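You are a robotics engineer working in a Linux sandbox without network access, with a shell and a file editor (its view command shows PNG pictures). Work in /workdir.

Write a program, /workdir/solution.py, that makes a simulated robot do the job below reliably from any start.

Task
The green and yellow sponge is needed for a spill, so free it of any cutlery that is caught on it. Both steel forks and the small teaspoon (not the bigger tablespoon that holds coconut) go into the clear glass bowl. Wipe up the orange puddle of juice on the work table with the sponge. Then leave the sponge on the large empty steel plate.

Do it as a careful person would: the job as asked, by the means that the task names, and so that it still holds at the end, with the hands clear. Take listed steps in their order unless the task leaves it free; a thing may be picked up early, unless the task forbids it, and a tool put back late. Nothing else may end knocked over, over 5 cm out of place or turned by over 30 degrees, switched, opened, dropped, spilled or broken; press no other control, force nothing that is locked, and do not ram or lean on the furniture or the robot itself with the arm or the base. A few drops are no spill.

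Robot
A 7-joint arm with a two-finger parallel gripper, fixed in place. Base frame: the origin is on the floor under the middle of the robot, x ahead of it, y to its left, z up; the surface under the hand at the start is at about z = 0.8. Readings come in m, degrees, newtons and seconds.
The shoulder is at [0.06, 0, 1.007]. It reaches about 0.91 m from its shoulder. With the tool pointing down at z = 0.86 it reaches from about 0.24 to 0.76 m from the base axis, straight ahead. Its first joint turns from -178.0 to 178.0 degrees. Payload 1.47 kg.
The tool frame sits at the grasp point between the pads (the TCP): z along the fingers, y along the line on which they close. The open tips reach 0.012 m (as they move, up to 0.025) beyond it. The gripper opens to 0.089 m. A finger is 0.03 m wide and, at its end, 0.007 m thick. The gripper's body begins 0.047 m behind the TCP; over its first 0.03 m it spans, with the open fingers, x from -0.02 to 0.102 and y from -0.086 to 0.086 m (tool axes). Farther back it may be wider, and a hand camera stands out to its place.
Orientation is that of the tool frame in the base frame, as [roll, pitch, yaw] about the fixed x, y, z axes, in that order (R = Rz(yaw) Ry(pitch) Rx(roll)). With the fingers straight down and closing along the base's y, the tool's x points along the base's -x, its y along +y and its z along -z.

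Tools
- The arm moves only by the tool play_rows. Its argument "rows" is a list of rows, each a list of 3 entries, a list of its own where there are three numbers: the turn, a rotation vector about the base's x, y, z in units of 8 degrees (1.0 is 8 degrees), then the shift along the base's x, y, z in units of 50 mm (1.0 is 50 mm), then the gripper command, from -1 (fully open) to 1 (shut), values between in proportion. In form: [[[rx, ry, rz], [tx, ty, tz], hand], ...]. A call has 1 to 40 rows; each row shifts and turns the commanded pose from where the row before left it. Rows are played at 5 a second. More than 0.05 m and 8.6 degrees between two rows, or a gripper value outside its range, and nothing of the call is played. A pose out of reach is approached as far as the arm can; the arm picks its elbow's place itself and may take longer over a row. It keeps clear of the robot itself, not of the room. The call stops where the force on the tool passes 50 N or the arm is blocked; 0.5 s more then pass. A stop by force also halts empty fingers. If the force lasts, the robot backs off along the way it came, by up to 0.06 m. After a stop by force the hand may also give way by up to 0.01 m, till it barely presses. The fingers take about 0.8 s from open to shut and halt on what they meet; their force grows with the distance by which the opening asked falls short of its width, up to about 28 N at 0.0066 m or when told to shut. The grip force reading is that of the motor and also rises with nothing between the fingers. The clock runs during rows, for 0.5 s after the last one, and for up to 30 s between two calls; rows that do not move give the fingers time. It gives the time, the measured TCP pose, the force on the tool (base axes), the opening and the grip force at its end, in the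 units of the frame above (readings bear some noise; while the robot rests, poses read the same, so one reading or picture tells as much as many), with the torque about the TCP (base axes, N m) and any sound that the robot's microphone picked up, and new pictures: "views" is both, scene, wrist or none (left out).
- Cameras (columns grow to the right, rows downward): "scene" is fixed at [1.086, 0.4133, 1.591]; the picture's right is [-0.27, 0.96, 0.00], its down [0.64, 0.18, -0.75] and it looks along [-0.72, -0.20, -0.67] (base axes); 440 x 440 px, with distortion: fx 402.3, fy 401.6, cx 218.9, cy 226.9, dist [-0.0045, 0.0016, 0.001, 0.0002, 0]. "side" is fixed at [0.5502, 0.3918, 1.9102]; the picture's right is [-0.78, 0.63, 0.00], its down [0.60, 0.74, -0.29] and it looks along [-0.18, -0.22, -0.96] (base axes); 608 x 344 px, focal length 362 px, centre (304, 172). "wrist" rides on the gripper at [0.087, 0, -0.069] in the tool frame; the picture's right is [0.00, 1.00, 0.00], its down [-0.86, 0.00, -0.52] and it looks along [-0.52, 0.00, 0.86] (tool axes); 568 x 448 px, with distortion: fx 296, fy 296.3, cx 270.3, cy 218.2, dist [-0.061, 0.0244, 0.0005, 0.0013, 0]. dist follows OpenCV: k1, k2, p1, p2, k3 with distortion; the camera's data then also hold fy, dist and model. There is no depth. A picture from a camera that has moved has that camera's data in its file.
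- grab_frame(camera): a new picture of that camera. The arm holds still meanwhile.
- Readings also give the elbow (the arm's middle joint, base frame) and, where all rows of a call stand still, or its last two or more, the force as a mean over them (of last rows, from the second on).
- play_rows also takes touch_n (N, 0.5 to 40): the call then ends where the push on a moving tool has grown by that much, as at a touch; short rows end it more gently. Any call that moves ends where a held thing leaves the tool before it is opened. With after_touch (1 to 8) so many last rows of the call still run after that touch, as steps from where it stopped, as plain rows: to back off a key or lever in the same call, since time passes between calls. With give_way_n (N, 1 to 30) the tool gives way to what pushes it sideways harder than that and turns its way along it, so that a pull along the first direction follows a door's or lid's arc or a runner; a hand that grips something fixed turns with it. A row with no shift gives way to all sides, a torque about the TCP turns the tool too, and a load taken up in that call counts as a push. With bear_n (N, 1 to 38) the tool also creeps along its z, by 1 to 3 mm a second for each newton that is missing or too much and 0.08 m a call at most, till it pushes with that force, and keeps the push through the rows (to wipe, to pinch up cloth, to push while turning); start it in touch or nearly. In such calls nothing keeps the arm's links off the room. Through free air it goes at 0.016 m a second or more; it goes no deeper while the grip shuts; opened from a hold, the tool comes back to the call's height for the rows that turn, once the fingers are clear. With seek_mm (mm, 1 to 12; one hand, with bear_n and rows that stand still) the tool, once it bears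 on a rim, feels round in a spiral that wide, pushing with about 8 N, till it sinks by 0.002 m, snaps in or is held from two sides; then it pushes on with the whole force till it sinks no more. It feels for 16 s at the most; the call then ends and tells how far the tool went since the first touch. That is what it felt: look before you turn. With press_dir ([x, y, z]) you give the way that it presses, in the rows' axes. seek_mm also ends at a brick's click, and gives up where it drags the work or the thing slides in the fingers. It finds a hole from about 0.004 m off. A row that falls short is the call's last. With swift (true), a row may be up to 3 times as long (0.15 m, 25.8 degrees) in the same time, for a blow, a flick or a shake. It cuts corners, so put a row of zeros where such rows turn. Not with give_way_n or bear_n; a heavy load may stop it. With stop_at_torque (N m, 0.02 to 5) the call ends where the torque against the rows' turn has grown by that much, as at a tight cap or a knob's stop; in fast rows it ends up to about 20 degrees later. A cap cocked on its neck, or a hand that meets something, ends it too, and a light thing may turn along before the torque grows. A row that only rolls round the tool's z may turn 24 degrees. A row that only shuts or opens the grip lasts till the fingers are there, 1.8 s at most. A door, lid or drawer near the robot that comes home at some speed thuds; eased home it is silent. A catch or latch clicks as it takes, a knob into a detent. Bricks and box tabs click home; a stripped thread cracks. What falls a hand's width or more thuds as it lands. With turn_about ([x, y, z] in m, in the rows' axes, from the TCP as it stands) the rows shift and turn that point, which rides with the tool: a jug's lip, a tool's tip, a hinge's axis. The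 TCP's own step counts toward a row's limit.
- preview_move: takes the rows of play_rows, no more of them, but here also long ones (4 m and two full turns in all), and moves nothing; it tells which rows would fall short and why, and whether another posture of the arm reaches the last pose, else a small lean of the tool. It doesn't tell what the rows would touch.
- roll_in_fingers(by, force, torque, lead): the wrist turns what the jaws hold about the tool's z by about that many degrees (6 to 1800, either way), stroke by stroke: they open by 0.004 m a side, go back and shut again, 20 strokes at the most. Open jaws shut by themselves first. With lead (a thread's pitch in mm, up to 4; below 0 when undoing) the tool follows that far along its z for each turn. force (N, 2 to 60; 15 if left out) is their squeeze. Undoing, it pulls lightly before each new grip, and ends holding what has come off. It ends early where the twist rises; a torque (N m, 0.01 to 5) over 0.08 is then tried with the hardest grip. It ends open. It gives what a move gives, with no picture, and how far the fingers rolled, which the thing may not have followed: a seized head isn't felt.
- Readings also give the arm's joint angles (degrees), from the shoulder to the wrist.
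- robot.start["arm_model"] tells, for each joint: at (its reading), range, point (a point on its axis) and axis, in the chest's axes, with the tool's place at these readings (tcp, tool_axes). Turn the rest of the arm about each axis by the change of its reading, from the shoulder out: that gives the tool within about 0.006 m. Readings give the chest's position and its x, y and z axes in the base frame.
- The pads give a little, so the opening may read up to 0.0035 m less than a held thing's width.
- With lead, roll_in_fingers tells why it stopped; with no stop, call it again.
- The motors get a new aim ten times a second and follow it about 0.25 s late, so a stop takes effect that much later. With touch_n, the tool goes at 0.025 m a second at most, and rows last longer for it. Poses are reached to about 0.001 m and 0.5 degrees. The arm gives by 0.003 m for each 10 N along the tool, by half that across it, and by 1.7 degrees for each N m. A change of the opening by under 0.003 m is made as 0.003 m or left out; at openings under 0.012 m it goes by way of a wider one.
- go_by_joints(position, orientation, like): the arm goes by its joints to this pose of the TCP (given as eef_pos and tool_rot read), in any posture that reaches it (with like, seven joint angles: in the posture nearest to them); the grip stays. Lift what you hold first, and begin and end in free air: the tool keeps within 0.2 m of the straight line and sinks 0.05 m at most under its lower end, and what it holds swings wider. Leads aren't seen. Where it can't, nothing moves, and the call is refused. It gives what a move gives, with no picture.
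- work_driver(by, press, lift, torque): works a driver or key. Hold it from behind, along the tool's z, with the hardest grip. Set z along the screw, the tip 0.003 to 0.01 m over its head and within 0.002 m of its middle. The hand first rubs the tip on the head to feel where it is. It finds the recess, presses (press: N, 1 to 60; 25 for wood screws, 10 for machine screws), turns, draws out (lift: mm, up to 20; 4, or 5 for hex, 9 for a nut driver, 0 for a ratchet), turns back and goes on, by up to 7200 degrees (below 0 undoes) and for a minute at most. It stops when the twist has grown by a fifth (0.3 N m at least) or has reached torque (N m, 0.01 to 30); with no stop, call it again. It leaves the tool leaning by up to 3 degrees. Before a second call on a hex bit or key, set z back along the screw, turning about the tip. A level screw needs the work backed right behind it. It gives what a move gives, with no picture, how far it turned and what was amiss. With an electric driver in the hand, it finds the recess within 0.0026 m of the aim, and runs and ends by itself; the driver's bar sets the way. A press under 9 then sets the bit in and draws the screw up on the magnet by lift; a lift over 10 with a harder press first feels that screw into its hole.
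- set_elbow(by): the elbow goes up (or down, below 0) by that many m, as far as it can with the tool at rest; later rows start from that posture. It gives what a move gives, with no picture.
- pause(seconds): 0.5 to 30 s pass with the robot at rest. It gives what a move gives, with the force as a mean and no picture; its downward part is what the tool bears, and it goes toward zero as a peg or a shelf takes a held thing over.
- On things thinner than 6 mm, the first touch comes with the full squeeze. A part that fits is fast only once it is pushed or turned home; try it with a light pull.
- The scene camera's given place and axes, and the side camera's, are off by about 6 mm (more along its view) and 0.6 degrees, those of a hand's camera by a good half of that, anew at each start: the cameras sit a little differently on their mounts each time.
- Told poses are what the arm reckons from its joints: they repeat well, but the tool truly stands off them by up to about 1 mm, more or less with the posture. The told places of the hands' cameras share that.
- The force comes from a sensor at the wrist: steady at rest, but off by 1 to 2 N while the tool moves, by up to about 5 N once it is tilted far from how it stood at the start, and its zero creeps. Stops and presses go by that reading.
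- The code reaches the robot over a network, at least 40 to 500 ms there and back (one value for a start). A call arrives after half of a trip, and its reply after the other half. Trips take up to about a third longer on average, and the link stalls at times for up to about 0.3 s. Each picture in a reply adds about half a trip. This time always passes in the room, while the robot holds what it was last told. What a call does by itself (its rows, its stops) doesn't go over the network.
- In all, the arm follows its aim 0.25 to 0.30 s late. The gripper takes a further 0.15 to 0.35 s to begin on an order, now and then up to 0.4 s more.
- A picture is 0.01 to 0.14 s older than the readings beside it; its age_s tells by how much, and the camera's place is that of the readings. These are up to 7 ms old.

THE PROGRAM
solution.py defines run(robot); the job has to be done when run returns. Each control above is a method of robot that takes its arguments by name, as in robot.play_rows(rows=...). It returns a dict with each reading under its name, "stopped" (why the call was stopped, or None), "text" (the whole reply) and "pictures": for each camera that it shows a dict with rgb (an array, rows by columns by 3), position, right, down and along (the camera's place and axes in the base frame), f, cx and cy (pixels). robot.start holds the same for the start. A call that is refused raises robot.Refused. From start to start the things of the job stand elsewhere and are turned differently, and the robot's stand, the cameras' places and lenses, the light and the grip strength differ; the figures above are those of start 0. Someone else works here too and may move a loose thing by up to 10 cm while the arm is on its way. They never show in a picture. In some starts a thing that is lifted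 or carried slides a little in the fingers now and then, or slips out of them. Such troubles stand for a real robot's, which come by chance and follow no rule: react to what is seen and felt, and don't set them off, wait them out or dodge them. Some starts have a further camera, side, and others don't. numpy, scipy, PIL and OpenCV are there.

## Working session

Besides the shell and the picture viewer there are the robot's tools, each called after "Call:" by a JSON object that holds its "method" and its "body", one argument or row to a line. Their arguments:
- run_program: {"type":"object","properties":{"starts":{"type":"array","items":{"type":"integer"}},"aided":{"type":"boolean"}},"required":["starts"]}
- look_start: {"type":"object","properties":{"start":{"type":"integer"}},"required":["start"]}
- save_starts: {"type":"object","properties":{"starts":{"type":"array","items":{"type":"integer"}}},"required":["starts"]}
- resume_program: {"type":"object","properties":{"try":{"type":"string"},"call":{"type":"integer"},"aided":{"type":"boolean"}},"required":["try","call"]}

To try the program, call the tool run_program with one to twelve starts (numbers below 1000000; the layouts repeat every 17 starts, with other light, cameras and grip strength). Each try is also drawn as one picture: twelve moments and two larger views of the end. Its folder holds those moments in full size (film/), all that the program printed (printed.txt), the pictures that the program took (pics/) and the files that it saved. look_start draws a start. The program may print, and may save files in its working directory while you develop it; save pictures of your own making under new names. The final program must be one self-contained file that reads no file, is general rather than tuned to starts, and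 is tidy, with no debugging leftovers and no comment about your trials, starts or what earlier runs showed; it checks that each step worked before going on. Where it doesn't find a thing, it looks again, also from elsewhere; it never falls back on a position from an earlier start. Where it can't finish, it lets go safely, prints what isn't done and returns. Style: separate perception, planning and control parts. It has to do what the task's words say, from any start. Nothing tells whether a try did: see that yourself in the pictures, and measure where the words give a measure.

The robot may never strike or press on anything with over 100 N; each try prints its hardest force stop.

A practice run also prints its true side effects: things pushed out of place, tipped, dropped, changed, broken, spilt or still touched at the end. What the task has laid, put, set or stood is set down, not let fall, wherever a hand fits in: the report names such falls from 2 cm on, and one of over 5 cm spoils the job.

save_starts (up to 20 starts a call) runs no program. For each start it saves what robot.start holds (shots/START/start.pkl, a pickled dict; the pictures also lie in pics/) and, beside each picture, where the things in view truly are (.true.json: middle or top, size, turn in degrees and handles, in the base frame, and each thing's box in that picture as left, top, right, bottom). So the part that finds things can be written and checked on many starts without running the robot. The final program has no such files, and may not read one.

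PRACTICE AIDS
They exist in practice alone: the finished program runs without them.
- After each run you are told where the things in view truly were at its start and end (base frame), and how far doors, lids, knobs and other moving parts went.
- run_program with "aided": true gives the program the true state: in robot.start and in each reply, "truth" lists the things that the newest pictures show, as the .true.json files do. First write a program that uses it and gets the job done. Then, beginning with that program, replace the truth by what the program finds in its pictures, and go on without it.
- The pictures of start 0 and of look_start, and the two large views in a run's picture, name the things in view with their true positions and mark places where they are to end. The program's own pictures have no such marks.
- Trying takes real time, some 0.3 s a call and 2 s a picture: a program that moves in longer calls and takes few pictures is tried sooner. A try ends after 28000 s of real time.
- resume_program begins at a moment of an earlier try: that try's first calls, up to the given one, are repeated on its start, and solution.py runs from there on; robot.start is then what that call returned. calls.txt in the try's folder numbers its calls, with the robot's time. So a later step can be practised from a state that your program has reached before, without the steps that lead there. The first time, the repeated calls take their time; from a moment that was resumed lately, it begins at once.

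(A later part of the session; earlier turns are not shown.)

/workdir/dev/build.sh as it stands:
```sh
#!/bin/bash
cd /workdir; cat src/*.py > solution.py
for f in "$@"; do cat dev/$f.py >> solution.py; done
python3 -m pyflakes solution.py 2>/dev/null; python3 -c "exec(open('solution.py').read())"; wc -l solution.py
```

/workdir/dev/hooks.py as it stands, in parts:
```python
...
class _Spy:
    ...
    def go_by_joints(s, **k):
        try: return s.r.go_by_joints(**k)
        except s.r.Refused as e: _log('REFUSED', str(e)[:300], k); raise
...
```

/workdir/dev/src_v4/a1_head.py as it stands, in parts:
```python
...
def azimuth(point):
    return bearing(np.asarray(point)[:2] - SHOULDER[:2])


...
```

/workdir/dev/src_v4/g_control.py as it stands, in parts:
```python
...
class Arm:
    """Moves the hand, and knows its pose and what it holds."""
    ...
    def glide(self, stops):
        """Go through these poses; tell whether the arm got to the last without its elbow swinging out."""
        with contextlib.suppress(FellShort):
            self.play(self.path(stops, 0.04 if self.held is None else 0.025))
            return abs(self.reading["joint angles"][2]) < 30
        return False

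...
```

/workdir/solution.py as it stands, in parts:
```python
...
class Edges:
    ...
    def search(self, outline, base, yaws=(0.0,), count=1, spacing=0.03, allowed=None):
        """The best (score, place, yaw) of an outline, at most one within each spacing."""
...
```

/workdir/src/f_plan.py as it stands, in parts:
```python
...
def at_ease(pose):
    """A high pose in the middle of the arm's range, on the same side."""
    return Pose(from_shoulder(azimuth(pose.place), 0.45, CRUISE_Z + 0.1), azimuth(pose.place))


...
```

View /workdir/dev/m0.png

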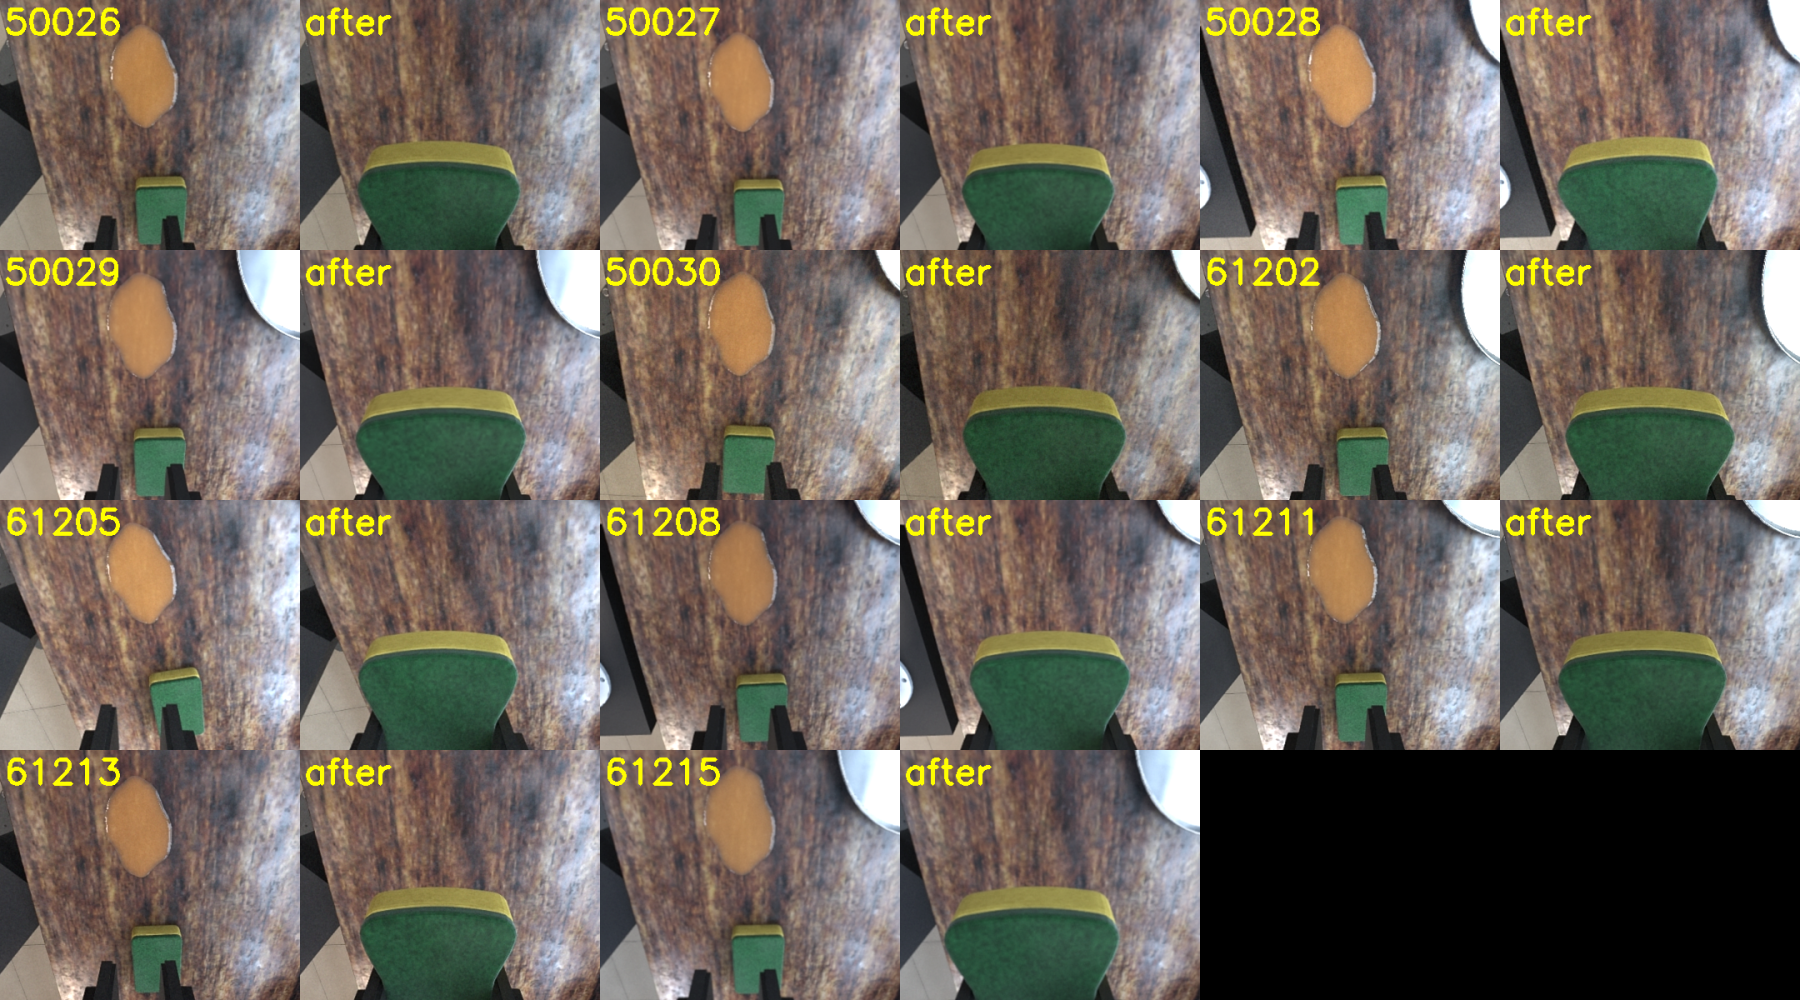

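View /workdir/dev/g.png

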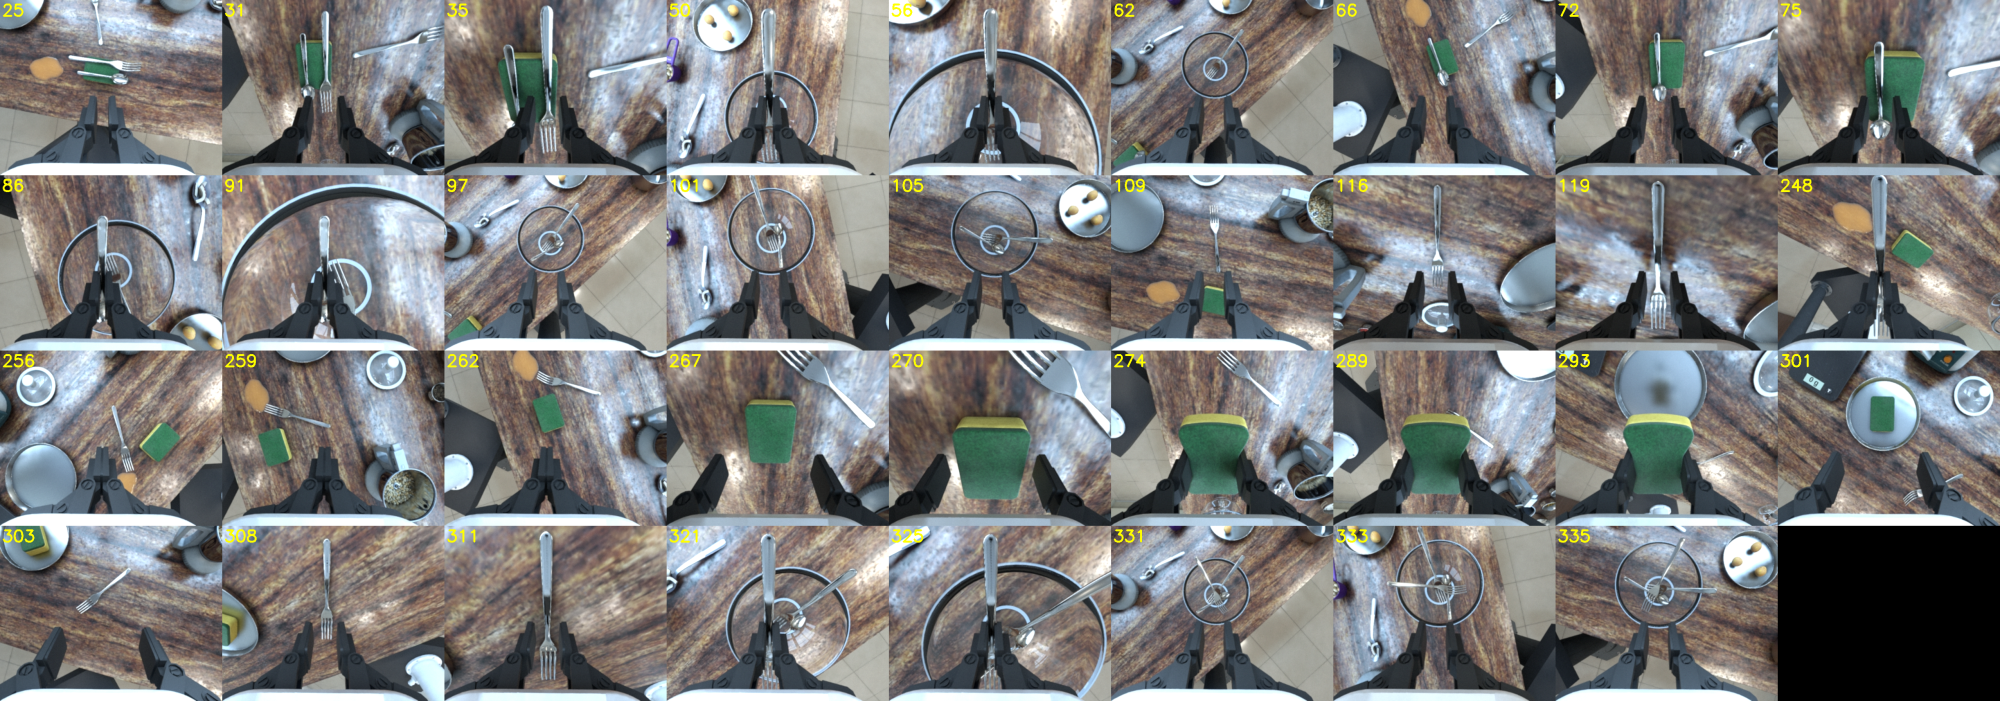

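```bash
cd /workdir && awk 'NR>98 && NR<235' runs/037_start61216/calls.txt | awk '{printf "%s:%s:%s ", $1,$2,substr($4,1,4)} END{print ""}'; ls runs/037_start61216/film runs/037_start61216/pics | tr '\n' ' '
```

```text
99:263.1:play 100:264.1:play 101:265.7:play 102:267.3:play 103:268.6:prev 104:276.5:play 105:278.0:play 106:286.8:play 107:290.4:play 108:299.7:play 109:301.1:play 110:302.5:play 111:303.9:play 112:305.4:play 113:306.9:play 114:308.5:play 115:309.9:play 116:311.4:play 117:312.9:play 118:314.3:play 119:315.8:play 120:317.2:play 121:318.7:play 122:320.2:play 123:321.6:play 124:323.1:play 125:324.5:play 126:326.2:play 127:327.6:play 128:329.0:play 129:330.5:play 130:332.0:play 131:333.6:play 132:335.0:play 133:336.4:play 134:337.9:play 135:339.4:play 136:340.9:play 137:342.3:play 138:343.8:play 139:345.2:play 140:346.7:play 141:348.1:play 142:349.6:play 143:351.1:play 144:358.9:play 145:359.7:grab 146:361.1:play 147:364.0:play 148:365.7:play 149:368.7:go_b 150:369.0:grab 151:373.9:play 152:377.1:go_b 153:377.4:grab 154:399.7:play 155:399.9:grab 156:400.9:prev 157:403.1:play 158:405.1:play 159:407.1:play 160:407.4:grab 161:408.7:play 162:410.9:play 163:411.1:grab 164:413.5:play 165:415.0:play 166:417.0:play 167:417.3:grab 168:420.8:play 169:423.0:go_b 170:425.0:play 171:429.8:play 172:433.2:play 173:434.6:play 174:438.0:play 175:439.4:play 176:442.8:play 177:444.4:play 178:446.4:play 179:449.2:play 180:449.4:grab 181:450.1:prev 182:455.0:play 183:456.7:go_b 184:456.9:grab 185:459.1:play 186:463.5:play 187:465.3:play 188:466.9:play 189:469.0:play 190:470.8:play 191:471.0:grab 192:474.8:play 193:475.1:grab 194:476.8:prev 195:479.0:play 196:482.5:play 197:484.1:play 198:484.3:grab 199:485.7:play 200:489.9:play 201:490.1:grab 202:491.4:play 203:493.4:play 204:497.7:play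 205:498.7:play 206:500.2:play 207:501.8:play 208:502.8:prev 209:511.5:play 210:511.7:grab 211:513.0:play 212:516.0:play 213:518.6:play 214:518.8:grab 215:520.6:play 216:522.2:play 217:523.8:play 218:525.4:play 219:525.6:grab 220:537.4:play 221:537.6:grab 222:542.6:play 223:542.8:grab 
runs/037_start61216/film: 00_0s.png 01_20s.png 02_81s.png 03_101s.png 04_123s.png 05_166s.png 06_205s.png 07_263s.png 08_316s.png 09_369s.png 10_471s.png 11_543s.png  runs/037_start61216/pics: 000_scene.json 000_scene.png 000_side.json 000_side.png 000_wrist.json 000_wrist.png 004_wrist.json 004_wrist.png 006_wrist.json 006_wrist.png 009_wrist.json 009_wrist.png 011_wrist.json 011_wrist.png 013_wrist.json 013_wrist.png 016_wrist.json 016_wrist.png 019_wrist.json 019_wrist.png 022_wrist.json 022_wrist.png 025_wrist.json 025_wrist.png 031_wrist.json 031_wrist.png 035_wrist.json 035_wrist.png 050_wrist.json 050_wrist.png 056_wrist.json 056_wrist.png 062_wrist.json 062_wrist.png 066_wrist.json 066_wrist.png 072_wrist.json 072_wrist.png 075_wrist.json 075_wrist.png 086_wrist.json 086_wrist.png 091_wrist.json 091_wrist.png 097_wrist.json 097_wrist.png 101_wrist.json 101_wrist.png 105_wrist.json 105_wrist.png 109_wrist.json 109_wrist.png 116_wrist.json 116_wrist.png 119_wrist.json 119_wrist.png 248_wrist.json 248_wrist.png 256_wrist.json 256_wrist.png 259_wrist.json 259_wrist.png 262_wrist.json 262_wrist.png 267_wrist.json 267_wrist.png 270_wrist.json 270_wrist.png 274_wrist.json 274_wrist.png 289_wrist.json 289_wrist.png 293_wrist.json 293_wrist.png 301_wrist.json 301_wrist.png 303_wrist.json 303_wrist.png 308_wrist.json 308_wrist.png 311_wrist.json 311_wrist.png 321_wrist.json 321_wrist.png 325_wrist.json 325_wrist.png 331_wrist.json 331_wrist.png 333_wrist.json 333_wrist.png 335_wrist.json 335_wrist.png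 
```

View /workdir/runs/037_start61216/film.png

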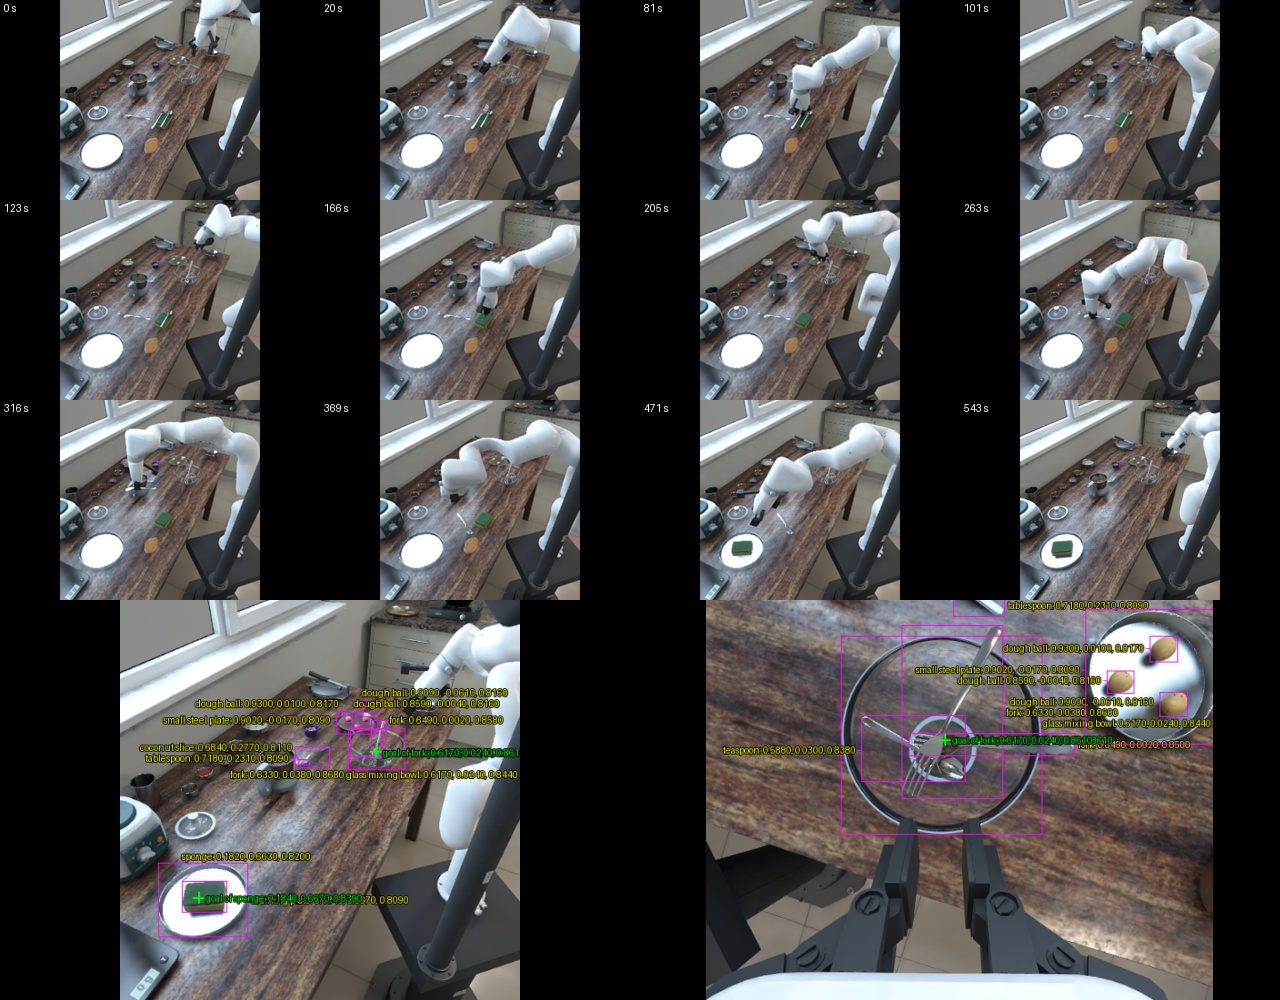

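```bash
cd /workdir && cat > dev/probe.py <<'E'

def run(robot):
    arm = Arm(robot); p = arm.pose
    print(robot.start['text'][:900])
    print(p.place.round(3), round(p.heading), round(p.pitch), round(p.roll), azimuth(p.place), robot.start['joint angles'])
E
dev/build.sh probe
```

```text
1857 solution.py
```

Call:
{"method": "resume_program", "body": {
  "try": "037_start61216",
  "call": 105
}}

```text
start 61216: the program ran to its end; ended at 278 s after 0 calls; force stops 0; side effects: fork is still touched; sponge was laid on the spill, not wiped over it; picture: runs/038_start61216/film.png
truly, at the start (base frame, m): fork middle [0.293, 0.333, 0.838], turned -45.0 degrees; glass mixing bowl middle [0.617, 0.024, 0.844], turned 74.0 degrees; teaspoon middle [0.269, 0.303, 0.838], turned -45.0 degrees; fork middle [0.364, 0.47, 0.811], turned 62.0 degrees; sponge middle [0.276, 0.318, 0.816]; draining plate middle [0.184, 0.667, 0.809], turned 141.0 degrees
truly, at the end (base frame, m): fork middle [0.648, 0.001, 0.858], turned 143.0 degrees; glass mixing bowl middle [0.617, 0.024, 0.844], turned 74.0 degrees; teaspoon middle [0.587, 0.029, 0.839], turned -55.0 degrees; fork middle [0.585, 0.05, 1.007], turned 3.0 degrees; sponge middle [0.276, 0.318, 0.816]; draining plate middle [0.184, 0.667, 0.809], turned 141.0 degrees; tablespoon middle [0.718, 0.231, 0.809], turned -56.0 degrees; coconut slice middle [0.684, 0.277, 0.811], turned -57.0 degrees; coconut slice middle [0.673, 0.28, 0.806], turned -56.0 degrees; coconut slice middle [0.692, 0.284, 0.808], turned -55.0 degrees; dough ball middle [0.859, -0.004, 0.816]; measuring cup middle [0.898, 0.163, 0.817], turned -53.0 degrees; jar spindle middle [0.61, 0.383, 0.831], turned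 to -0.0 degrees (shut 0.0, open 360.0); small steel plate middle [0.902, -0.017, 0.809], turned -45.0 degrees; grinder jar middle [0.594, 0.399, 0.856], turned -45.0 degrees; dough ball middle [0.909, -0.061, 0.816]
truly, parts that move: jar spindle turns from 0 (shut) to 360 (open) degrees: -0 at the start, -0 to -0 on the way, -0 at the end; lid latch slides from 0 (shut) to 9 (open) mm: 0 at the start, 0 to 0 on the way, 0 at the end; pulse button slides from 0 (shut) to 4 (open) mm: -0 at the start, -0 to -0 on the way, -0 at the end; speed dial turns from 0 (shut) to 135 (open) degrees: 0 at the start, 0 to 0 on the way, 0 at the end; drive coupler turns from 0 (shut) to 360 (open) degrees: -0 at the start, -0 to -0 on the way, -0 at the end; kitchen scale tare button slides from 0 (shut) to 2 (open) mm: -0 at the start, -0 to -0 on the way, -0 at the end
t: 278.0
eef_pos: [0.5925, 0.0498, 1.0201]
tool_rot: [-179.9, -25.1, -177.2]
wrist_force: [-0.9, 0.0, -1.0]
wrist_torque: [-0.02, -0.08, 0.02]
width: 0.008
grip_force: 22.1
joint angles: [28.4, 49.0, -54.5, 48.2, 32.2, 120.8, 165.9]
elbow: [0.2919, 0.0772, 1.1761]
joints allow a turn about the tool's z of: [10.0, -360.0]
chest position: [0.0, -0.0001, 1.0071]
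chest axes: [[1.0, 0.0, 0.0], [0.0, 1.0, 0.0], [0.0, 0.0, 1.0]]
[0.592 0.05  1.02 ] -177 25 0 5.342825546871221 [28.4, 49.0, -54.5, 48.2, 32.2, 120.8, 165.9]
```

Call:
{"method": "resume_program", "body": {
  "try": "037_start61216",
  "call": 106
}}

```text
start 61216: the program ran to its end; ended at 287 s after 0 calls; force stops 0; side effects: fork is still touched; sponge was laid on the spill, not wiped over it; picture: runs/039_start61216/film.png
truly, at the start (base frame, m): fork middle [0.293, 0.333, 0.838], turned -45.0 degrees; glass mixing bowl middle [0.617, 0.024, 0.844], turned 74.0 degrees; teaspoon middle [0.269, 0.303, 0.838], turned -45.0 degrees; fork middle [0.364, 0.47, 0.811], turned 62.0 degrees; sponge middle [0.276, 0.318, 0.816]; draining plate middle [0.184, 0.667, 0.809], turned 141.0 degrees
truly, at the end (base frame, m): fork middle [0.648, 0.001, 0.858], turned 143.0 degrees; glass mixing bowl middle [0.617, 0.024, 0.844], turned 74.0 degrees; teaspoon middle [0.587, 0.029, 0.839], turned -55.0 degrees; fork middle [0.593, 0.057, 1.006], turned -88.0 degrees; sponge middle [0.276, 0.318, 0.816]; draining plate middle [0.184, 0.667, 0.809], turned 141.0 degrees; tablespoon middle [0.718, 0.231, 0.809], turned -56.0 degrees; coconut slice middle [0.684, 0.277, 0.811], turned -57.0 degrees; coconut slice middle [0.673, 0.28, 0.806], turned -56.0 degrees; coconut slice middle [0.692, 0.284, 0.808], turned -55.0 degrees; dough ball middle [0.859, -0.004, 0.816]; measuring cup middle [0.898, 0.163, 0.817], turned -53.0 degrees; small steel plate middle [0.902, -0.017, 0.809], turned -45.0 degrees; jar spindle middle [0.61, 0.383, 0.831], turned to -0.0 degrees (shut 0.0, open 360.0); grinder jar middle [0.594, 0.399, 0.856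], turned -45.0 degrees; dough ball middle [0.909, -0.061, 0.816]
truly, parts that move: jar spindle turns from 0 (shut) to 360 (open) degrees: -0 at the start, -0 to -0 on the way, -0 at the end
t: 286.8
eef_pos: [0.5936, 0.0499, 1.0195]
tool_rot: [-179.6, -25.3, 92.5]
wrist_force: [0.0, 1.4, -0.6]
wrist_torque: [-0.18, -0.01, 0.01]
width: 0.008
grip_force: 22.1
joint angles: [113.0, -47.7, -91.1, 94.6, -23.9, 77.1, -70.5]
elbow: [0.1929, -0.1798, 1.2031]
joints allow a turn about the tool's z of: [270.0, -120.0]
chest position: [0.0, -0.0001, 1.0071]
chest axes: [[1.0, 0.0, 0.0], [0.0, 1.0, 0.0], [0.0, 0.0, 1.0]]
[0.594 0.05  1.02 ] 93 25 0 5.342519705005181 [113.0, -47.7, -91.1, 94.6, -23.9, 77.1, -70.5]
```

Call:
{"method": "resume_program", "body": {
  "try": "037_start61216",
  "call": 109
}}

```text
start 61216: the program ran to its end; ended at 301 s after 0 calls; force stops 0; side effects: fork is still touched; sponge was laid on the spill, not wiped over it; picture: runs/040_start61216/film.png
truly, at the start (base frame, m): fork middle [0.293, 0.333, 0.838], turned -45.0 degrees; glass mixing bowl middle [0.617, 0.024, 0.844], turned 74.0 degrees; teaspoon middle [0.269, 0.303, 0.838], turned -45.0 degrees; fork middle [0.364, 0.47, 0.811], turned 62.0 degrees; sponge middle [0.276, 0.318, 0.816]; draining plate middle [0.184, 0.667, 0.809], turned 141.0 degrees
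truly, at the end (base frame, m): fork middle [0.648, 0.001, 0.858], turned 143.0 degrees; glass mixing bowl middle [0.617, 0.024, 0.844], turned 74.0 degrees; teaspoon middle [0.587, 0.029, 0.839], turned -55.0 degrees; fork middle [0.374, 0.432, 1.005], turned 79.0 degrees; sponge middle [0.276, 0.318, 0.816]; draining plate middle [0.184, 0.667, 0.809], turned 141.0 degrees; lid latch middle [0.543, 0.451, 0.904], slid to 0.0 (shut 0.0, open 0.009); grinder jar middle [0.594, 0.399, 0.856], turned -45.0 degrees; jar spindle middle [0.61, 0.383, 0.831], turned to -0.0 degrees (shut 0.0, open 360.0); grinder jar lid middle [0.459, 0.672, 0.823], turned -45.0 degrees; pulse button middle [0.36, 0.758, 0.874], slid to -0.0 (shut 0.0, open 0.004); speed dial middle [0.318, 0.792, 0.868], turned to 0.0 degrees (shut 0.0, open 135.0); coconut slice middle [0.673, 0.28, 0.806], turned -56.0 degrees; coconut slice middle [0.684, 0.277, 0.811], turned -57.0 degrees; cumin bowl middle [0.629, 0.679, 0.811], turned -45.0 degrees; drive coupler middle [0.403, 0.856, 0.954], turned to -0.0 degrees (shut 0.0, open 360.0)
truly, parts that move: jar spindle turns from 0 (shut) to 360 (open) degrees: -0 at the start, -0 to -0 on the way, -0 at the end; lid latch slides from 0 (shut) to 9 (open) mm: 0 at the start, 0 to 0 on the way, 0 at the end; pulse button slides from 0 (shut) to 4 (open) mm: -0 at the start, -0 to -0 on the way, -0 at the end; speed dial turns from 0 (shut) to 135 (open) degrees: 0 at the start, 0 to 0 on the way, 0 at the end; drive coupler turns from 0 (shut) to 360 (open) degrees: -0 at the start, -0 to -0 on the way, -0 at the end
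t: 300.6
eef_pos: [0.3742, 0.4321, 1.0206]
tool_rot: [-179.8, -0.9, -100.8]
wrist_force: [0.2, 0.0, -0.6]
wrist_torque: [-0.03, 0.03, -0.01]
width: 0.008
grip_force: 22.1
joint angles: [175.1, -30.7, -103.3, 92.0, -30.5, 82.4, 175.4]
elbow: [0.2239, 0.0372, 1.2531]
out of reach, approached as far as the arm can: row 3 (row 3: joint 1, 7 at its end (1 is at the shoulder); short by 0.007 m and 4.0 degrees)
joints allow a turn about the tool's z of: [0.0, -360.0]
chest position: [0.0, -0.0001, 1.0071]
chest axes: [[1.0, 0.0, 0.0], [0.0, 1.0, 0.0], [0.0, 0.0, 1.0]]
[0.374 0.432 1.021] -101 1 0 53.9773574373646 [175.1, -30.7, -103.3, 92.0, -30.5, 82.4, 175.4]
```

```bash
cd /workdir && cat > dev/probe.py <<'E'

def run(robot):
    arm = Arm(robot); arm.finger_command = 1.0
    def st(tag):
        p = arm.pose; print(tag, p.place.round(3), round(p.heading), round(p.pitch), round(p.roll), arm.reading['joint angles'], arm.reading['elbow'], arm.reading['width'])
    def gj(goal, like=True):
        o = Rotation.from_matrix(goal.axes).as_euler("xyz", degrees=True).tolist()
        k = dict(like=[azimuth(goal.place), -30, 0, 120, 0, 60, azimuth(goal.place) - goal.heading]) if like else {}
        try: arm.reading = robot.go_by_joints(position=goal.place.tolist(), orientation=o, **k); st('gj ok'); return True
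        except robot.Refused as e: print('refused', str(e)[:200]); return False
    st('start')
    if not gj(at_ease(arm.pose)):
        try:
            arm.reading = robot.set_elbow(by=0.3); st('elbow'); print(arm.reading['text'][-260:])
        except robot.Refused as e: print('refused', e)
        if not gj(at_ease(arm.pose)):
            print('glide', arm.glide([at_ease(arm.pose)])); st('glide')
            if not gj(at_ease(arm.pose)):
                arm.reading = robot.set_elbow(by=0.3); st('elbow')
                gj(at_ease(arm.pose))
E
dev/build.sh probe
```

```text
1872 solution.py
```

Call:
{"method": "resume_program", "body": {
  "try": "037_start61216",
  "call": 109
}}

```text
start 61216: the program ran to its end; ended at 311 s after 5 calls; force stops 0; side effects: fork is still touched; sponge was laid on the spill, not wiped over it; picture: runs/041_start61216/film.png
truly, at the start (base frame, m): fork middle [0.293, 0.333, 0.838], turned -45.0 degrees; glass mixing bowl middle [0.617, 0.024, 0.844], turned 74.0 degrees; teaspoon middle [0.269, 0.303, 0.838], turned -45.0 degrees; fork middle [0.364, 0.47, 0.811], turned 62.0 degrees; sponge middle [0.276, 0.318, 0.816]; draining plate middle [0.184, 0.667, 0.809], turned 141.0 degrees
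truly, at the end (base frame, m): fork middle [0.648, 0.001, 0.858], turned 143.0 degrees; glass mixing bowl middle [0.617, 0.024, 0.844], turned 74.0 degrees; teaspoon middle [0.587, 0.029, 0.839], turned -55.0 degrees; fork middle [0.323, 0.365, 1.105], turned -126.0 degrees; sponge middle [0.276, 0.318, 0.816]; draining plate middle [0.184, 0.667, 0.809], turned 141.0 degrees; lid latch middle [0.543, 0.451, 0.904], slid to 0.0 (shut 0.0, open 0.009); grinder jar middle [0.594, 0.399, 0.856], turned -45.0 degrees; jar spindle middle [0.61, 0.383, 0.831], turned to -0.0 degrees (shut 0.0, open 360.0)
truly, parts that move: jar spindle turns from 0 (shut) to 360 (open) degrees: -0 at the start, -0 to -0 on the way, -0 at the end; lid latch slides from 0 (shut) to 9 (open) mm: 0 at the start, 0 to 0 on the way, 0 at the end; pulse button slides from 0 (shut) to 4 (open) mm: -0 at the start, -0 to -0 on the way, -0 at the end; speed dial turns from 0 (shut) to 135 (open) degrees: 0 at the start, 0 to 0 on the way, 0 at the end
start [0.374 0.432 1.021] -101 1 0 [175.1, -30.7, -103.3, 92.0, -30.5, 82.4, 175.4] [0.2239, 0.0372, 1.2531] 0.008
refused it found no way there; nothing moved
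elbow [0.374 0.432 1.021] -101 1 0 [175.1, -30.7, -103.3, 92.0, -30.5, 82.4, 175.4] [0.2239, 0.0372, 1.2531] 0.008
ce: 21.7
joint angles: [175.1, -30.7, -103.3, 92.0, -30.5, 82.4, 175.4]
elbow: [0.2239, 0.0372, 1.2531]
out of reach, approached as far as the arm can: row 1
chest position: [0.0, -0.0001, 1.0071]
chest axes: [[1.0, 0.0, 0.0], [0.0, 1.0, 0.0], [0.0, 0.0, 1.0]]
refused it found no way there; nothing moved
glide False
glide [0.323 0.364 1.119] 54 0 0 [162.5, -52.4, -62.7, 93.3, -48.5, 109.2, 38.4] [0.281, -0.021, 1.2049] 0.008
gj ok [0.323 0.365 1.12 ] 54 0 0 [55.9, -4.7, -1.7, 97.1, -0.1, 87.6, 0.0] [0.0771, 0.022, 1.3029] 0.008
```

Call:
{"method": "resume_program", "body": {
  "try": "037_start61216",
  "call": 106
}}

```text
start 61216: the program ran to its end; ended at 290 s after 1 calls; force stops 0; side effects: fork is still touched; sponge was laid on the spill, not wiped over it; picture: runs/042_start61216/film.png
truly, at the start (base frame, m): fork middle [0.293, 0.333, 0.838], turned -45.0 degrees; glass mixing bowl middle [0.617, 0.024, 0.844], turned 74.0 degrees; teaspoon middle [0.269, 0.303, 0.838], turned -45.0 degrees; fork middle [0.364, 0.47, 0.811], turned 62.0 degrees; sponge middle [0.276, 0.318, 0.816]; draining plate middle [0.184, 0.667, 0.809], turned 141.0 degrees
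truly, at the end (base frame, m): fork middle [0.648, 0.001, 0.858], turned 143.0 degrees; glass mixing bowl middle [0.617, 0.024, 0.844], turned 74.0 degrees; teaspoon middle [0.587, 0.029, 0.839], turned -55.0 degrees; fork middle [0.508, 0.043, 1.105], turned -174.0 degrees; sponge middle [0.276, 0.318, 0.816]; draining plate middle [0.184, 0.667, 0.809], turned 141.0 degrees; tablespoon middle [0.718, 0.231, 0.809], turned -56.0 degrees; coconut slice middle [0.684, 0.277, 0.811], turned -57.0 degrees; coconut slice middle [0.673, 0.28, 0.806], turned -56.0 degrees
truly, parts that move: jar spindle turns from 0 (shut) to 360 (open) degrees: -0 at the start, -0 to -0 on the way, -0 at the end
start [0.593 0.05  1.019] 93 25 0 [113.2, -48.3, -90.6, 94.5, -24.8, 77.5, -70.1] [0.1949, -0.1808, 1.2011] 0.008
gj ok [0.508 0.042 1.12 ] 6 0 0 [8.5, -4.9, -2.9, 97.3, -0.2, 87.4, 0.0] [0.0871, 0.0009, 1.3029] 0.008
```

Call:
{"method": "resume_program", "body": {
  "try": "037_start61216",
  "call": 105
}}

```text
start 61216: the program ran to its end; ended at 282 s after 1 calls; force stops 0; side effects: fork is still touched; sponge was laid on the spill, not wiped over it; picture: runs/043_start61216/film.png
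truly, at the start (base frame, m): fork middle [0.293, 0.333, 0.838], turned -45.0 degrees; glass mixing bowl middle [0.617, 0.024, 0.844], turned 74.0 degrees; teaspoon middle [0.269, 0.303, 0.838], turned -45.0 degrees; fork middle [0.364, 0.47, 0.811], turned 62.0 degrees; sponge middle [0.276, 0.318, 0.816]; draining plate middle [0.184, 0.667, 0.809], turned 141.0 degrees
truly, at the end (base frame, m): fork middle [0.648, 0.001, 0.858], turned 143.0 degrees; glass mixing bowl middle [0.617, 0.024, 0.844], turned 74.0 degrees; teaspoon middle [0.587, 0.029, 0.839], turned -55.0 degrees; fork middle [0.509, 0.042, 1.105], turned -175.0 degrees; sponge middle [0.276, 0.318, 0.816]; draining plate middle [0.184, 0.667, 0.809], turned 141.0 degrees; tablespoon middle [0.718, 0.231, 0.809], turned -56.0 degrees; coconut slice middle [0.684, 0.277, 0.811], turned -57.0 degrees; coconut slice middle [0.673, 0.28, 0.806], turned -56.0 degrees
truly, parts that move: jar spindle turns from 0 (shut) to 360 (open) degrees: -0 at the start, -0 to -0 on the way, -0 at the end
start [0.592 0.05  1.02 ] -177 25 0 [28.4, 49.0, -54.5, 48.2, 32.2, 120.8, 165.9] [0.2919, 0.0772, 1.1761] 0.008
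gj ok [0.508 0.042 1.12 ] 5 0 0 [5.6, -4.6, -0.3, 96.9, 0.0, 87.7, -0.1] [0.0891, 0.0029, 1.3029] 0.008
```

```bash
cd /workdir && cat > dev/t76.py <<'E'
import glob,re,math,collections
C=collections.defaultdict(lambda:[0,0]); bad=[]
for f in sorted(glob.glob('runs/0[23]*/log.txt')):
    L=open(f).read().split('\n')
    for i,l in enumerate(L[:-3]):
        m=re.search(r'carry \d+ .*Pose\(\[([-\d.]+), ([-\d.]+), ([-\d.]+)\] h(-?\d+) p(-?\d+)',l)
        if m:
            az=math.degrees(math.atan2(float(m[2]),float(m[1])-0.06)); rel=round((float(m[4])-az)/20)*20
            fail=any('GLIDE' in x for x in L[i+1:i+4]); C[rel][0]+=1; C[rel][1]+=fail
            if fail: bad.append((f[5:20],rel,m[5],[x for x in L[i+1:i+4] if 'GLIDE' in x][0][-55:]))
print(sorted(C.items()))
for b in bad: print(b)
E
python3 dev/t76.py; grep -h "GLIDE" runs/0[23]*/log.txt | wc -l;  grep -h "GLIDE" runs/0[23]*/log.txt | cut -c1-200 | shuf -n 14 --random-source=solution.py
```

```text
[(-180, [1, 0]), (-120, [3, 1]), (-100, [3, 2]), (-80, [3, 0]), (-60, [7, 3]), (-40, [13, 1]), (-20, [20, 6]), (0, [93, 8]), (20, [20, 1]), (40, [18, 2]), (60, [17, 4]), (80, [13, 3]), (100, [6, 0]), (120, [12, 1]), (140, [9, 0]), (160, [4, 0])]
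('024_start1702/l', 0, '33', 'h-4 p33 r0) [26.6, -6.5, -30.9, 135.5, -9.2, 17.0, 6.8]')
('024_start1705/l', -20, '33', '-17 p33 r0) [44.3, 18.5, -42.9, 110.6, 1.1, 24.7, 22.2]')
('024_start1705/l', 60, '25', '25 p31 r0) [22.4, -9.5, 35.1, 119.3, -27.8, 66.5, 93.0]')
('024_start1711/l', 0, '25', '5 p25 r0) [36.0, 10.7, -34.5, 114.4, 12.9, 32.8, -11.5]')
('024_start1712/l', -20, '33', '24 p33 r0) [31.4, 7.5, -35.6, 120.5, -18.4, 23.1, 36.0]')
('025_start1713/l', 60, '33', '40 p31 r0) [1.1, -13.4, 40.4, 121.9, -24.3, 65.2, 90.7]')
('025_start1715/l', 40, '49', 'p49 r0) [59.4, -49.9, -72.7, 154.6, -24.6, 14.7, -37.4]')
('025_start1720/l', -20, '49', ' p31 r0) [-12.8, -17.3, 56.1, 121.3, -17.9, 63.0, 85.6]')
('025_start1720/l', 0, '33', '34 p31 r0) [15.9, -6.5, 32.5, 117.1, -29.9, 66.8, 94.3]')
('026_start1716/l', -60, '25', '8 p25 r0) [41.7, 14.3, -36.6, 108.1, -18.6, 50.6, 75.0]')
('028_start2005/l', 20, '33', '22 p33 r0) [39.0, 5.4, -37.7, 121.9, 33.5, 25.9, -46.9]')
('028_start2005/l', -120, '25', '18 p25 r0) [39.6, 27.4, -37.4, 87.5, -5.1, 83.7, 122.3]')
('028_start2008/l', 80, '25', '6 p25 r0) [24.2, 2.9, -35.9, 117.2, 30.1, 63.1, -102.7]')
('028_start2011/l', -40, '33', '37 p33 r0) [54.2, 25.5, -53.8, 105.0, -3.8, 34.5, 47.4]')
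('028_start2011/l', 40, '9', 'h43 p9 r0) [32.5, 24.7, -36.0, 93.9, 23.7, 60.6, -54.1]')
('028_start2012/l', 0, '0', 'h56 p0 r0) [80.5, 35.2, -32.8, 83.7, 19.9, 67.2, -11.8]')
('029_start2014/l', 60, '25', ' p25 r0) [7.7, -39.9, -58.2, 142.3, -16.6, 48.1, -48.3]')
('029_start2016/l', 80, '33', '33 r0) [-25.6, -21.4, -33.7, 138.3, 24.5, 60.9, -100.5]')
('029_start3100/l', 0, '0', 'h56 p0 r0) [81.3, 33.5, -33.0, 86.3, 19.4, 65.7, -11.5]')
('029_start3101/l', 0, '0', '7] h30 p0 r0) [3.3, 23.9, 31.3, 99.6, -14.0, 60.4, 9.4]')
('029_start3101/l', 0, '0', '5] h30 p0 r0) [4.1, 24.0, 30.4, 99.6, -13.7, 59.7, 9.0]')
('029_start3102/l', 80, '25', 'p25 r0) [10.7, -40.3, -61.4, 138.5, -12.5, 57.7, -69.9]')
('029_start3104/l', 120, '25', '25 r0) [-26.0, -12.7, -32.2, 128.8, 13.1, 78.4, -132.2]')
('031_start40006/', -60, '17', 'h-57 p17 r0) [42.6, 23.8, -42.3, 97.2, 1.2, 56.1, 60.3]')
('032_start41001/', 0, '33', '61 p33 r0) [-28.1, -2.1, -31.7, 128.1, -3.1, 20.5, 2.7]')
('032_start41006/', -100, '9', '04 p9 r0) [-34.9, 5.4, 34.1, 114.4, -13.0, 64.0, 108.8]')
('032_start41008/', -20, '25', '16 p25 r0) [60.4, 18.2, -58.6, 113.5, 11.1, 33.7, 14.3]')
('033_start40009/', 60, '25', ' p25 r0) [8.4, -45.5, -57.9, 144.8, -21.9, 49.6, -43.9]')
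('034_start41009/', -20, '25', '-17 p25 r0) [31.8, 20.9, -34.1, 100.6, 5.9, 37.9, 15.1]')
('034_start41012/', -100, '4', ' p31 r0) [-54.1, -35.6, 37.1, 137.2, -11.1, 66.9, 83.9]')
('034_start41014/', -60, '9', '71 p31 r0) [-37.7, -53.3, 47.1, 141.0, 7.5, 69.1, 67.8]')
('035_start41018/', -20, '9', '-81 p9 r0) [-26.8, 12.6, -38.0, 103.7, 5.8, 57.6, 14.4]')
812
 216.3    GLIDE FAILED Pose([0.502, 0.024, 1.021] h-97 p0 r-0) -> Pose([0.502, 0.024, 1.02] h-97 p0 r0) [-54.6, -11.4, 53.4, 115.0, 9.4, 72.4, 92.5]
 178.3    GLIDE FAILED Pose([0.66, 0.049, 0.952] h43 p9 r-0) -> Pose([0.66, 0.05, 0.952] h43 p9 r0) [32.5, 24.7, -36.0, 93.9, 23.7, 60.6, -54.1]
1107.6    GLIDE FAILED Pose([0.536, 0.02, 1.036] h72 p31 r-0) -> Pose([0.535, 0.019, 1.036] h73 p31 r0) [48.5, -9.6, -55.7, 117.0, 24.8, 64.5, -89.8]
   9.3    GLIDE FAILED Pose([0.409, -0.437, 1.171] h-51 p31 r-0) -> Pose([0.411, -0.437, 1.17] h-51 p31 r0) [18.1, -14.7, -60.8, 101.9, -19.6, 55.5, 12.8]
 195.3    GLIDE FAILED Pose([0.334, 0.335, 1.035] h51 p31 r0) -> Pose([0.334, 0.335, 1.036] h51 p31 r0) [5.4, -39.3, 39.8, 143.2, 41.7, 42.9, -30.6]
 178.8    GLIDE FAILED Pose([0.32, 0.059, 1.036] h-65 p31 r0) -> Pose([0.319, 0.06, 1.036] h-66 p31 r0) [-4.2, -51.5, 31.0, 146.4, -7.0, 76.4, 84.1]
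 266.3    GLIDE FAILED Pose([0.234, 0.305, 1.035] h-14 p31 r0) -> Pose([0.234, 0.305, 1.036] h-14 p31 r0) [21.5, -42.3, 45.6, 137.4, -1.2, 66.2, 75.2]
 729.0    GLIDE FAILED Pose([0.326, 0.069, 1.036] h-63 p31 r0) -> Pose([0.327, 0.069, 1.036] h-64 p31 r0) [-5.5, -50.9, 33.1, 145.7, -5.9, 75.0, 83.0]
1477.9    GLIDE FAILED Pose([0.314, -0.102, 1.036] h56 p31 r-0) -> Pose([0.314, -0.102, 1.036] h56 p31 r0) [36.4, -83.4, -49.2, 143.9, -29.4, 85.0, -45.1]
 499.3    GLIDE FAILED Pose([0.21, 0.29, 1.034] h-13 p31 r0) -> Pose([0.21, 0.29, 1.036] h-13 p31 r0) [27.6, -46.7, 42.8, 140.7, -0.1, 68.2, 75.3]
 488.8    GLIDE FAILED Pose([0.373, -0.02, 1.02] h-92 p-0 r0) -> Pose([0.373, -0.02, 1.02] h-92 p0 r0) [-63.2, -49.0, 42.4, 135.8, 30.9, 85.1, 56.7]
 538.3    GLIDE FAILED Pose([0.245, 0.084, 1.036] h-61 p31 r1) -> Pose([0.245, 0.084, 1.036] h-61 p31 r0) [10.7, -63.2, 30.6, 150.3, -4.0, 86.9, 87.1]
  29.6    GLIDE FAILED Pose([-0.035, 0.552, 1.171] h100 p31 r0) -> Pose([-0.035, 0.552, 1.17] h100 p31 r0) [50.8, -9.5, 44.6, 102.7, 10.2, 53.3, -6.6]
1415.7    GLIDE FAILED Pose([0.498, 0.186, 1.037] h-47 p31 r0) -> Pose([0.498, 0.187, 1.036] h-47 p31 r0) [-5.3, -6.3, 39.9, 116.2, -28.9, 67.0, 93.2]
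```

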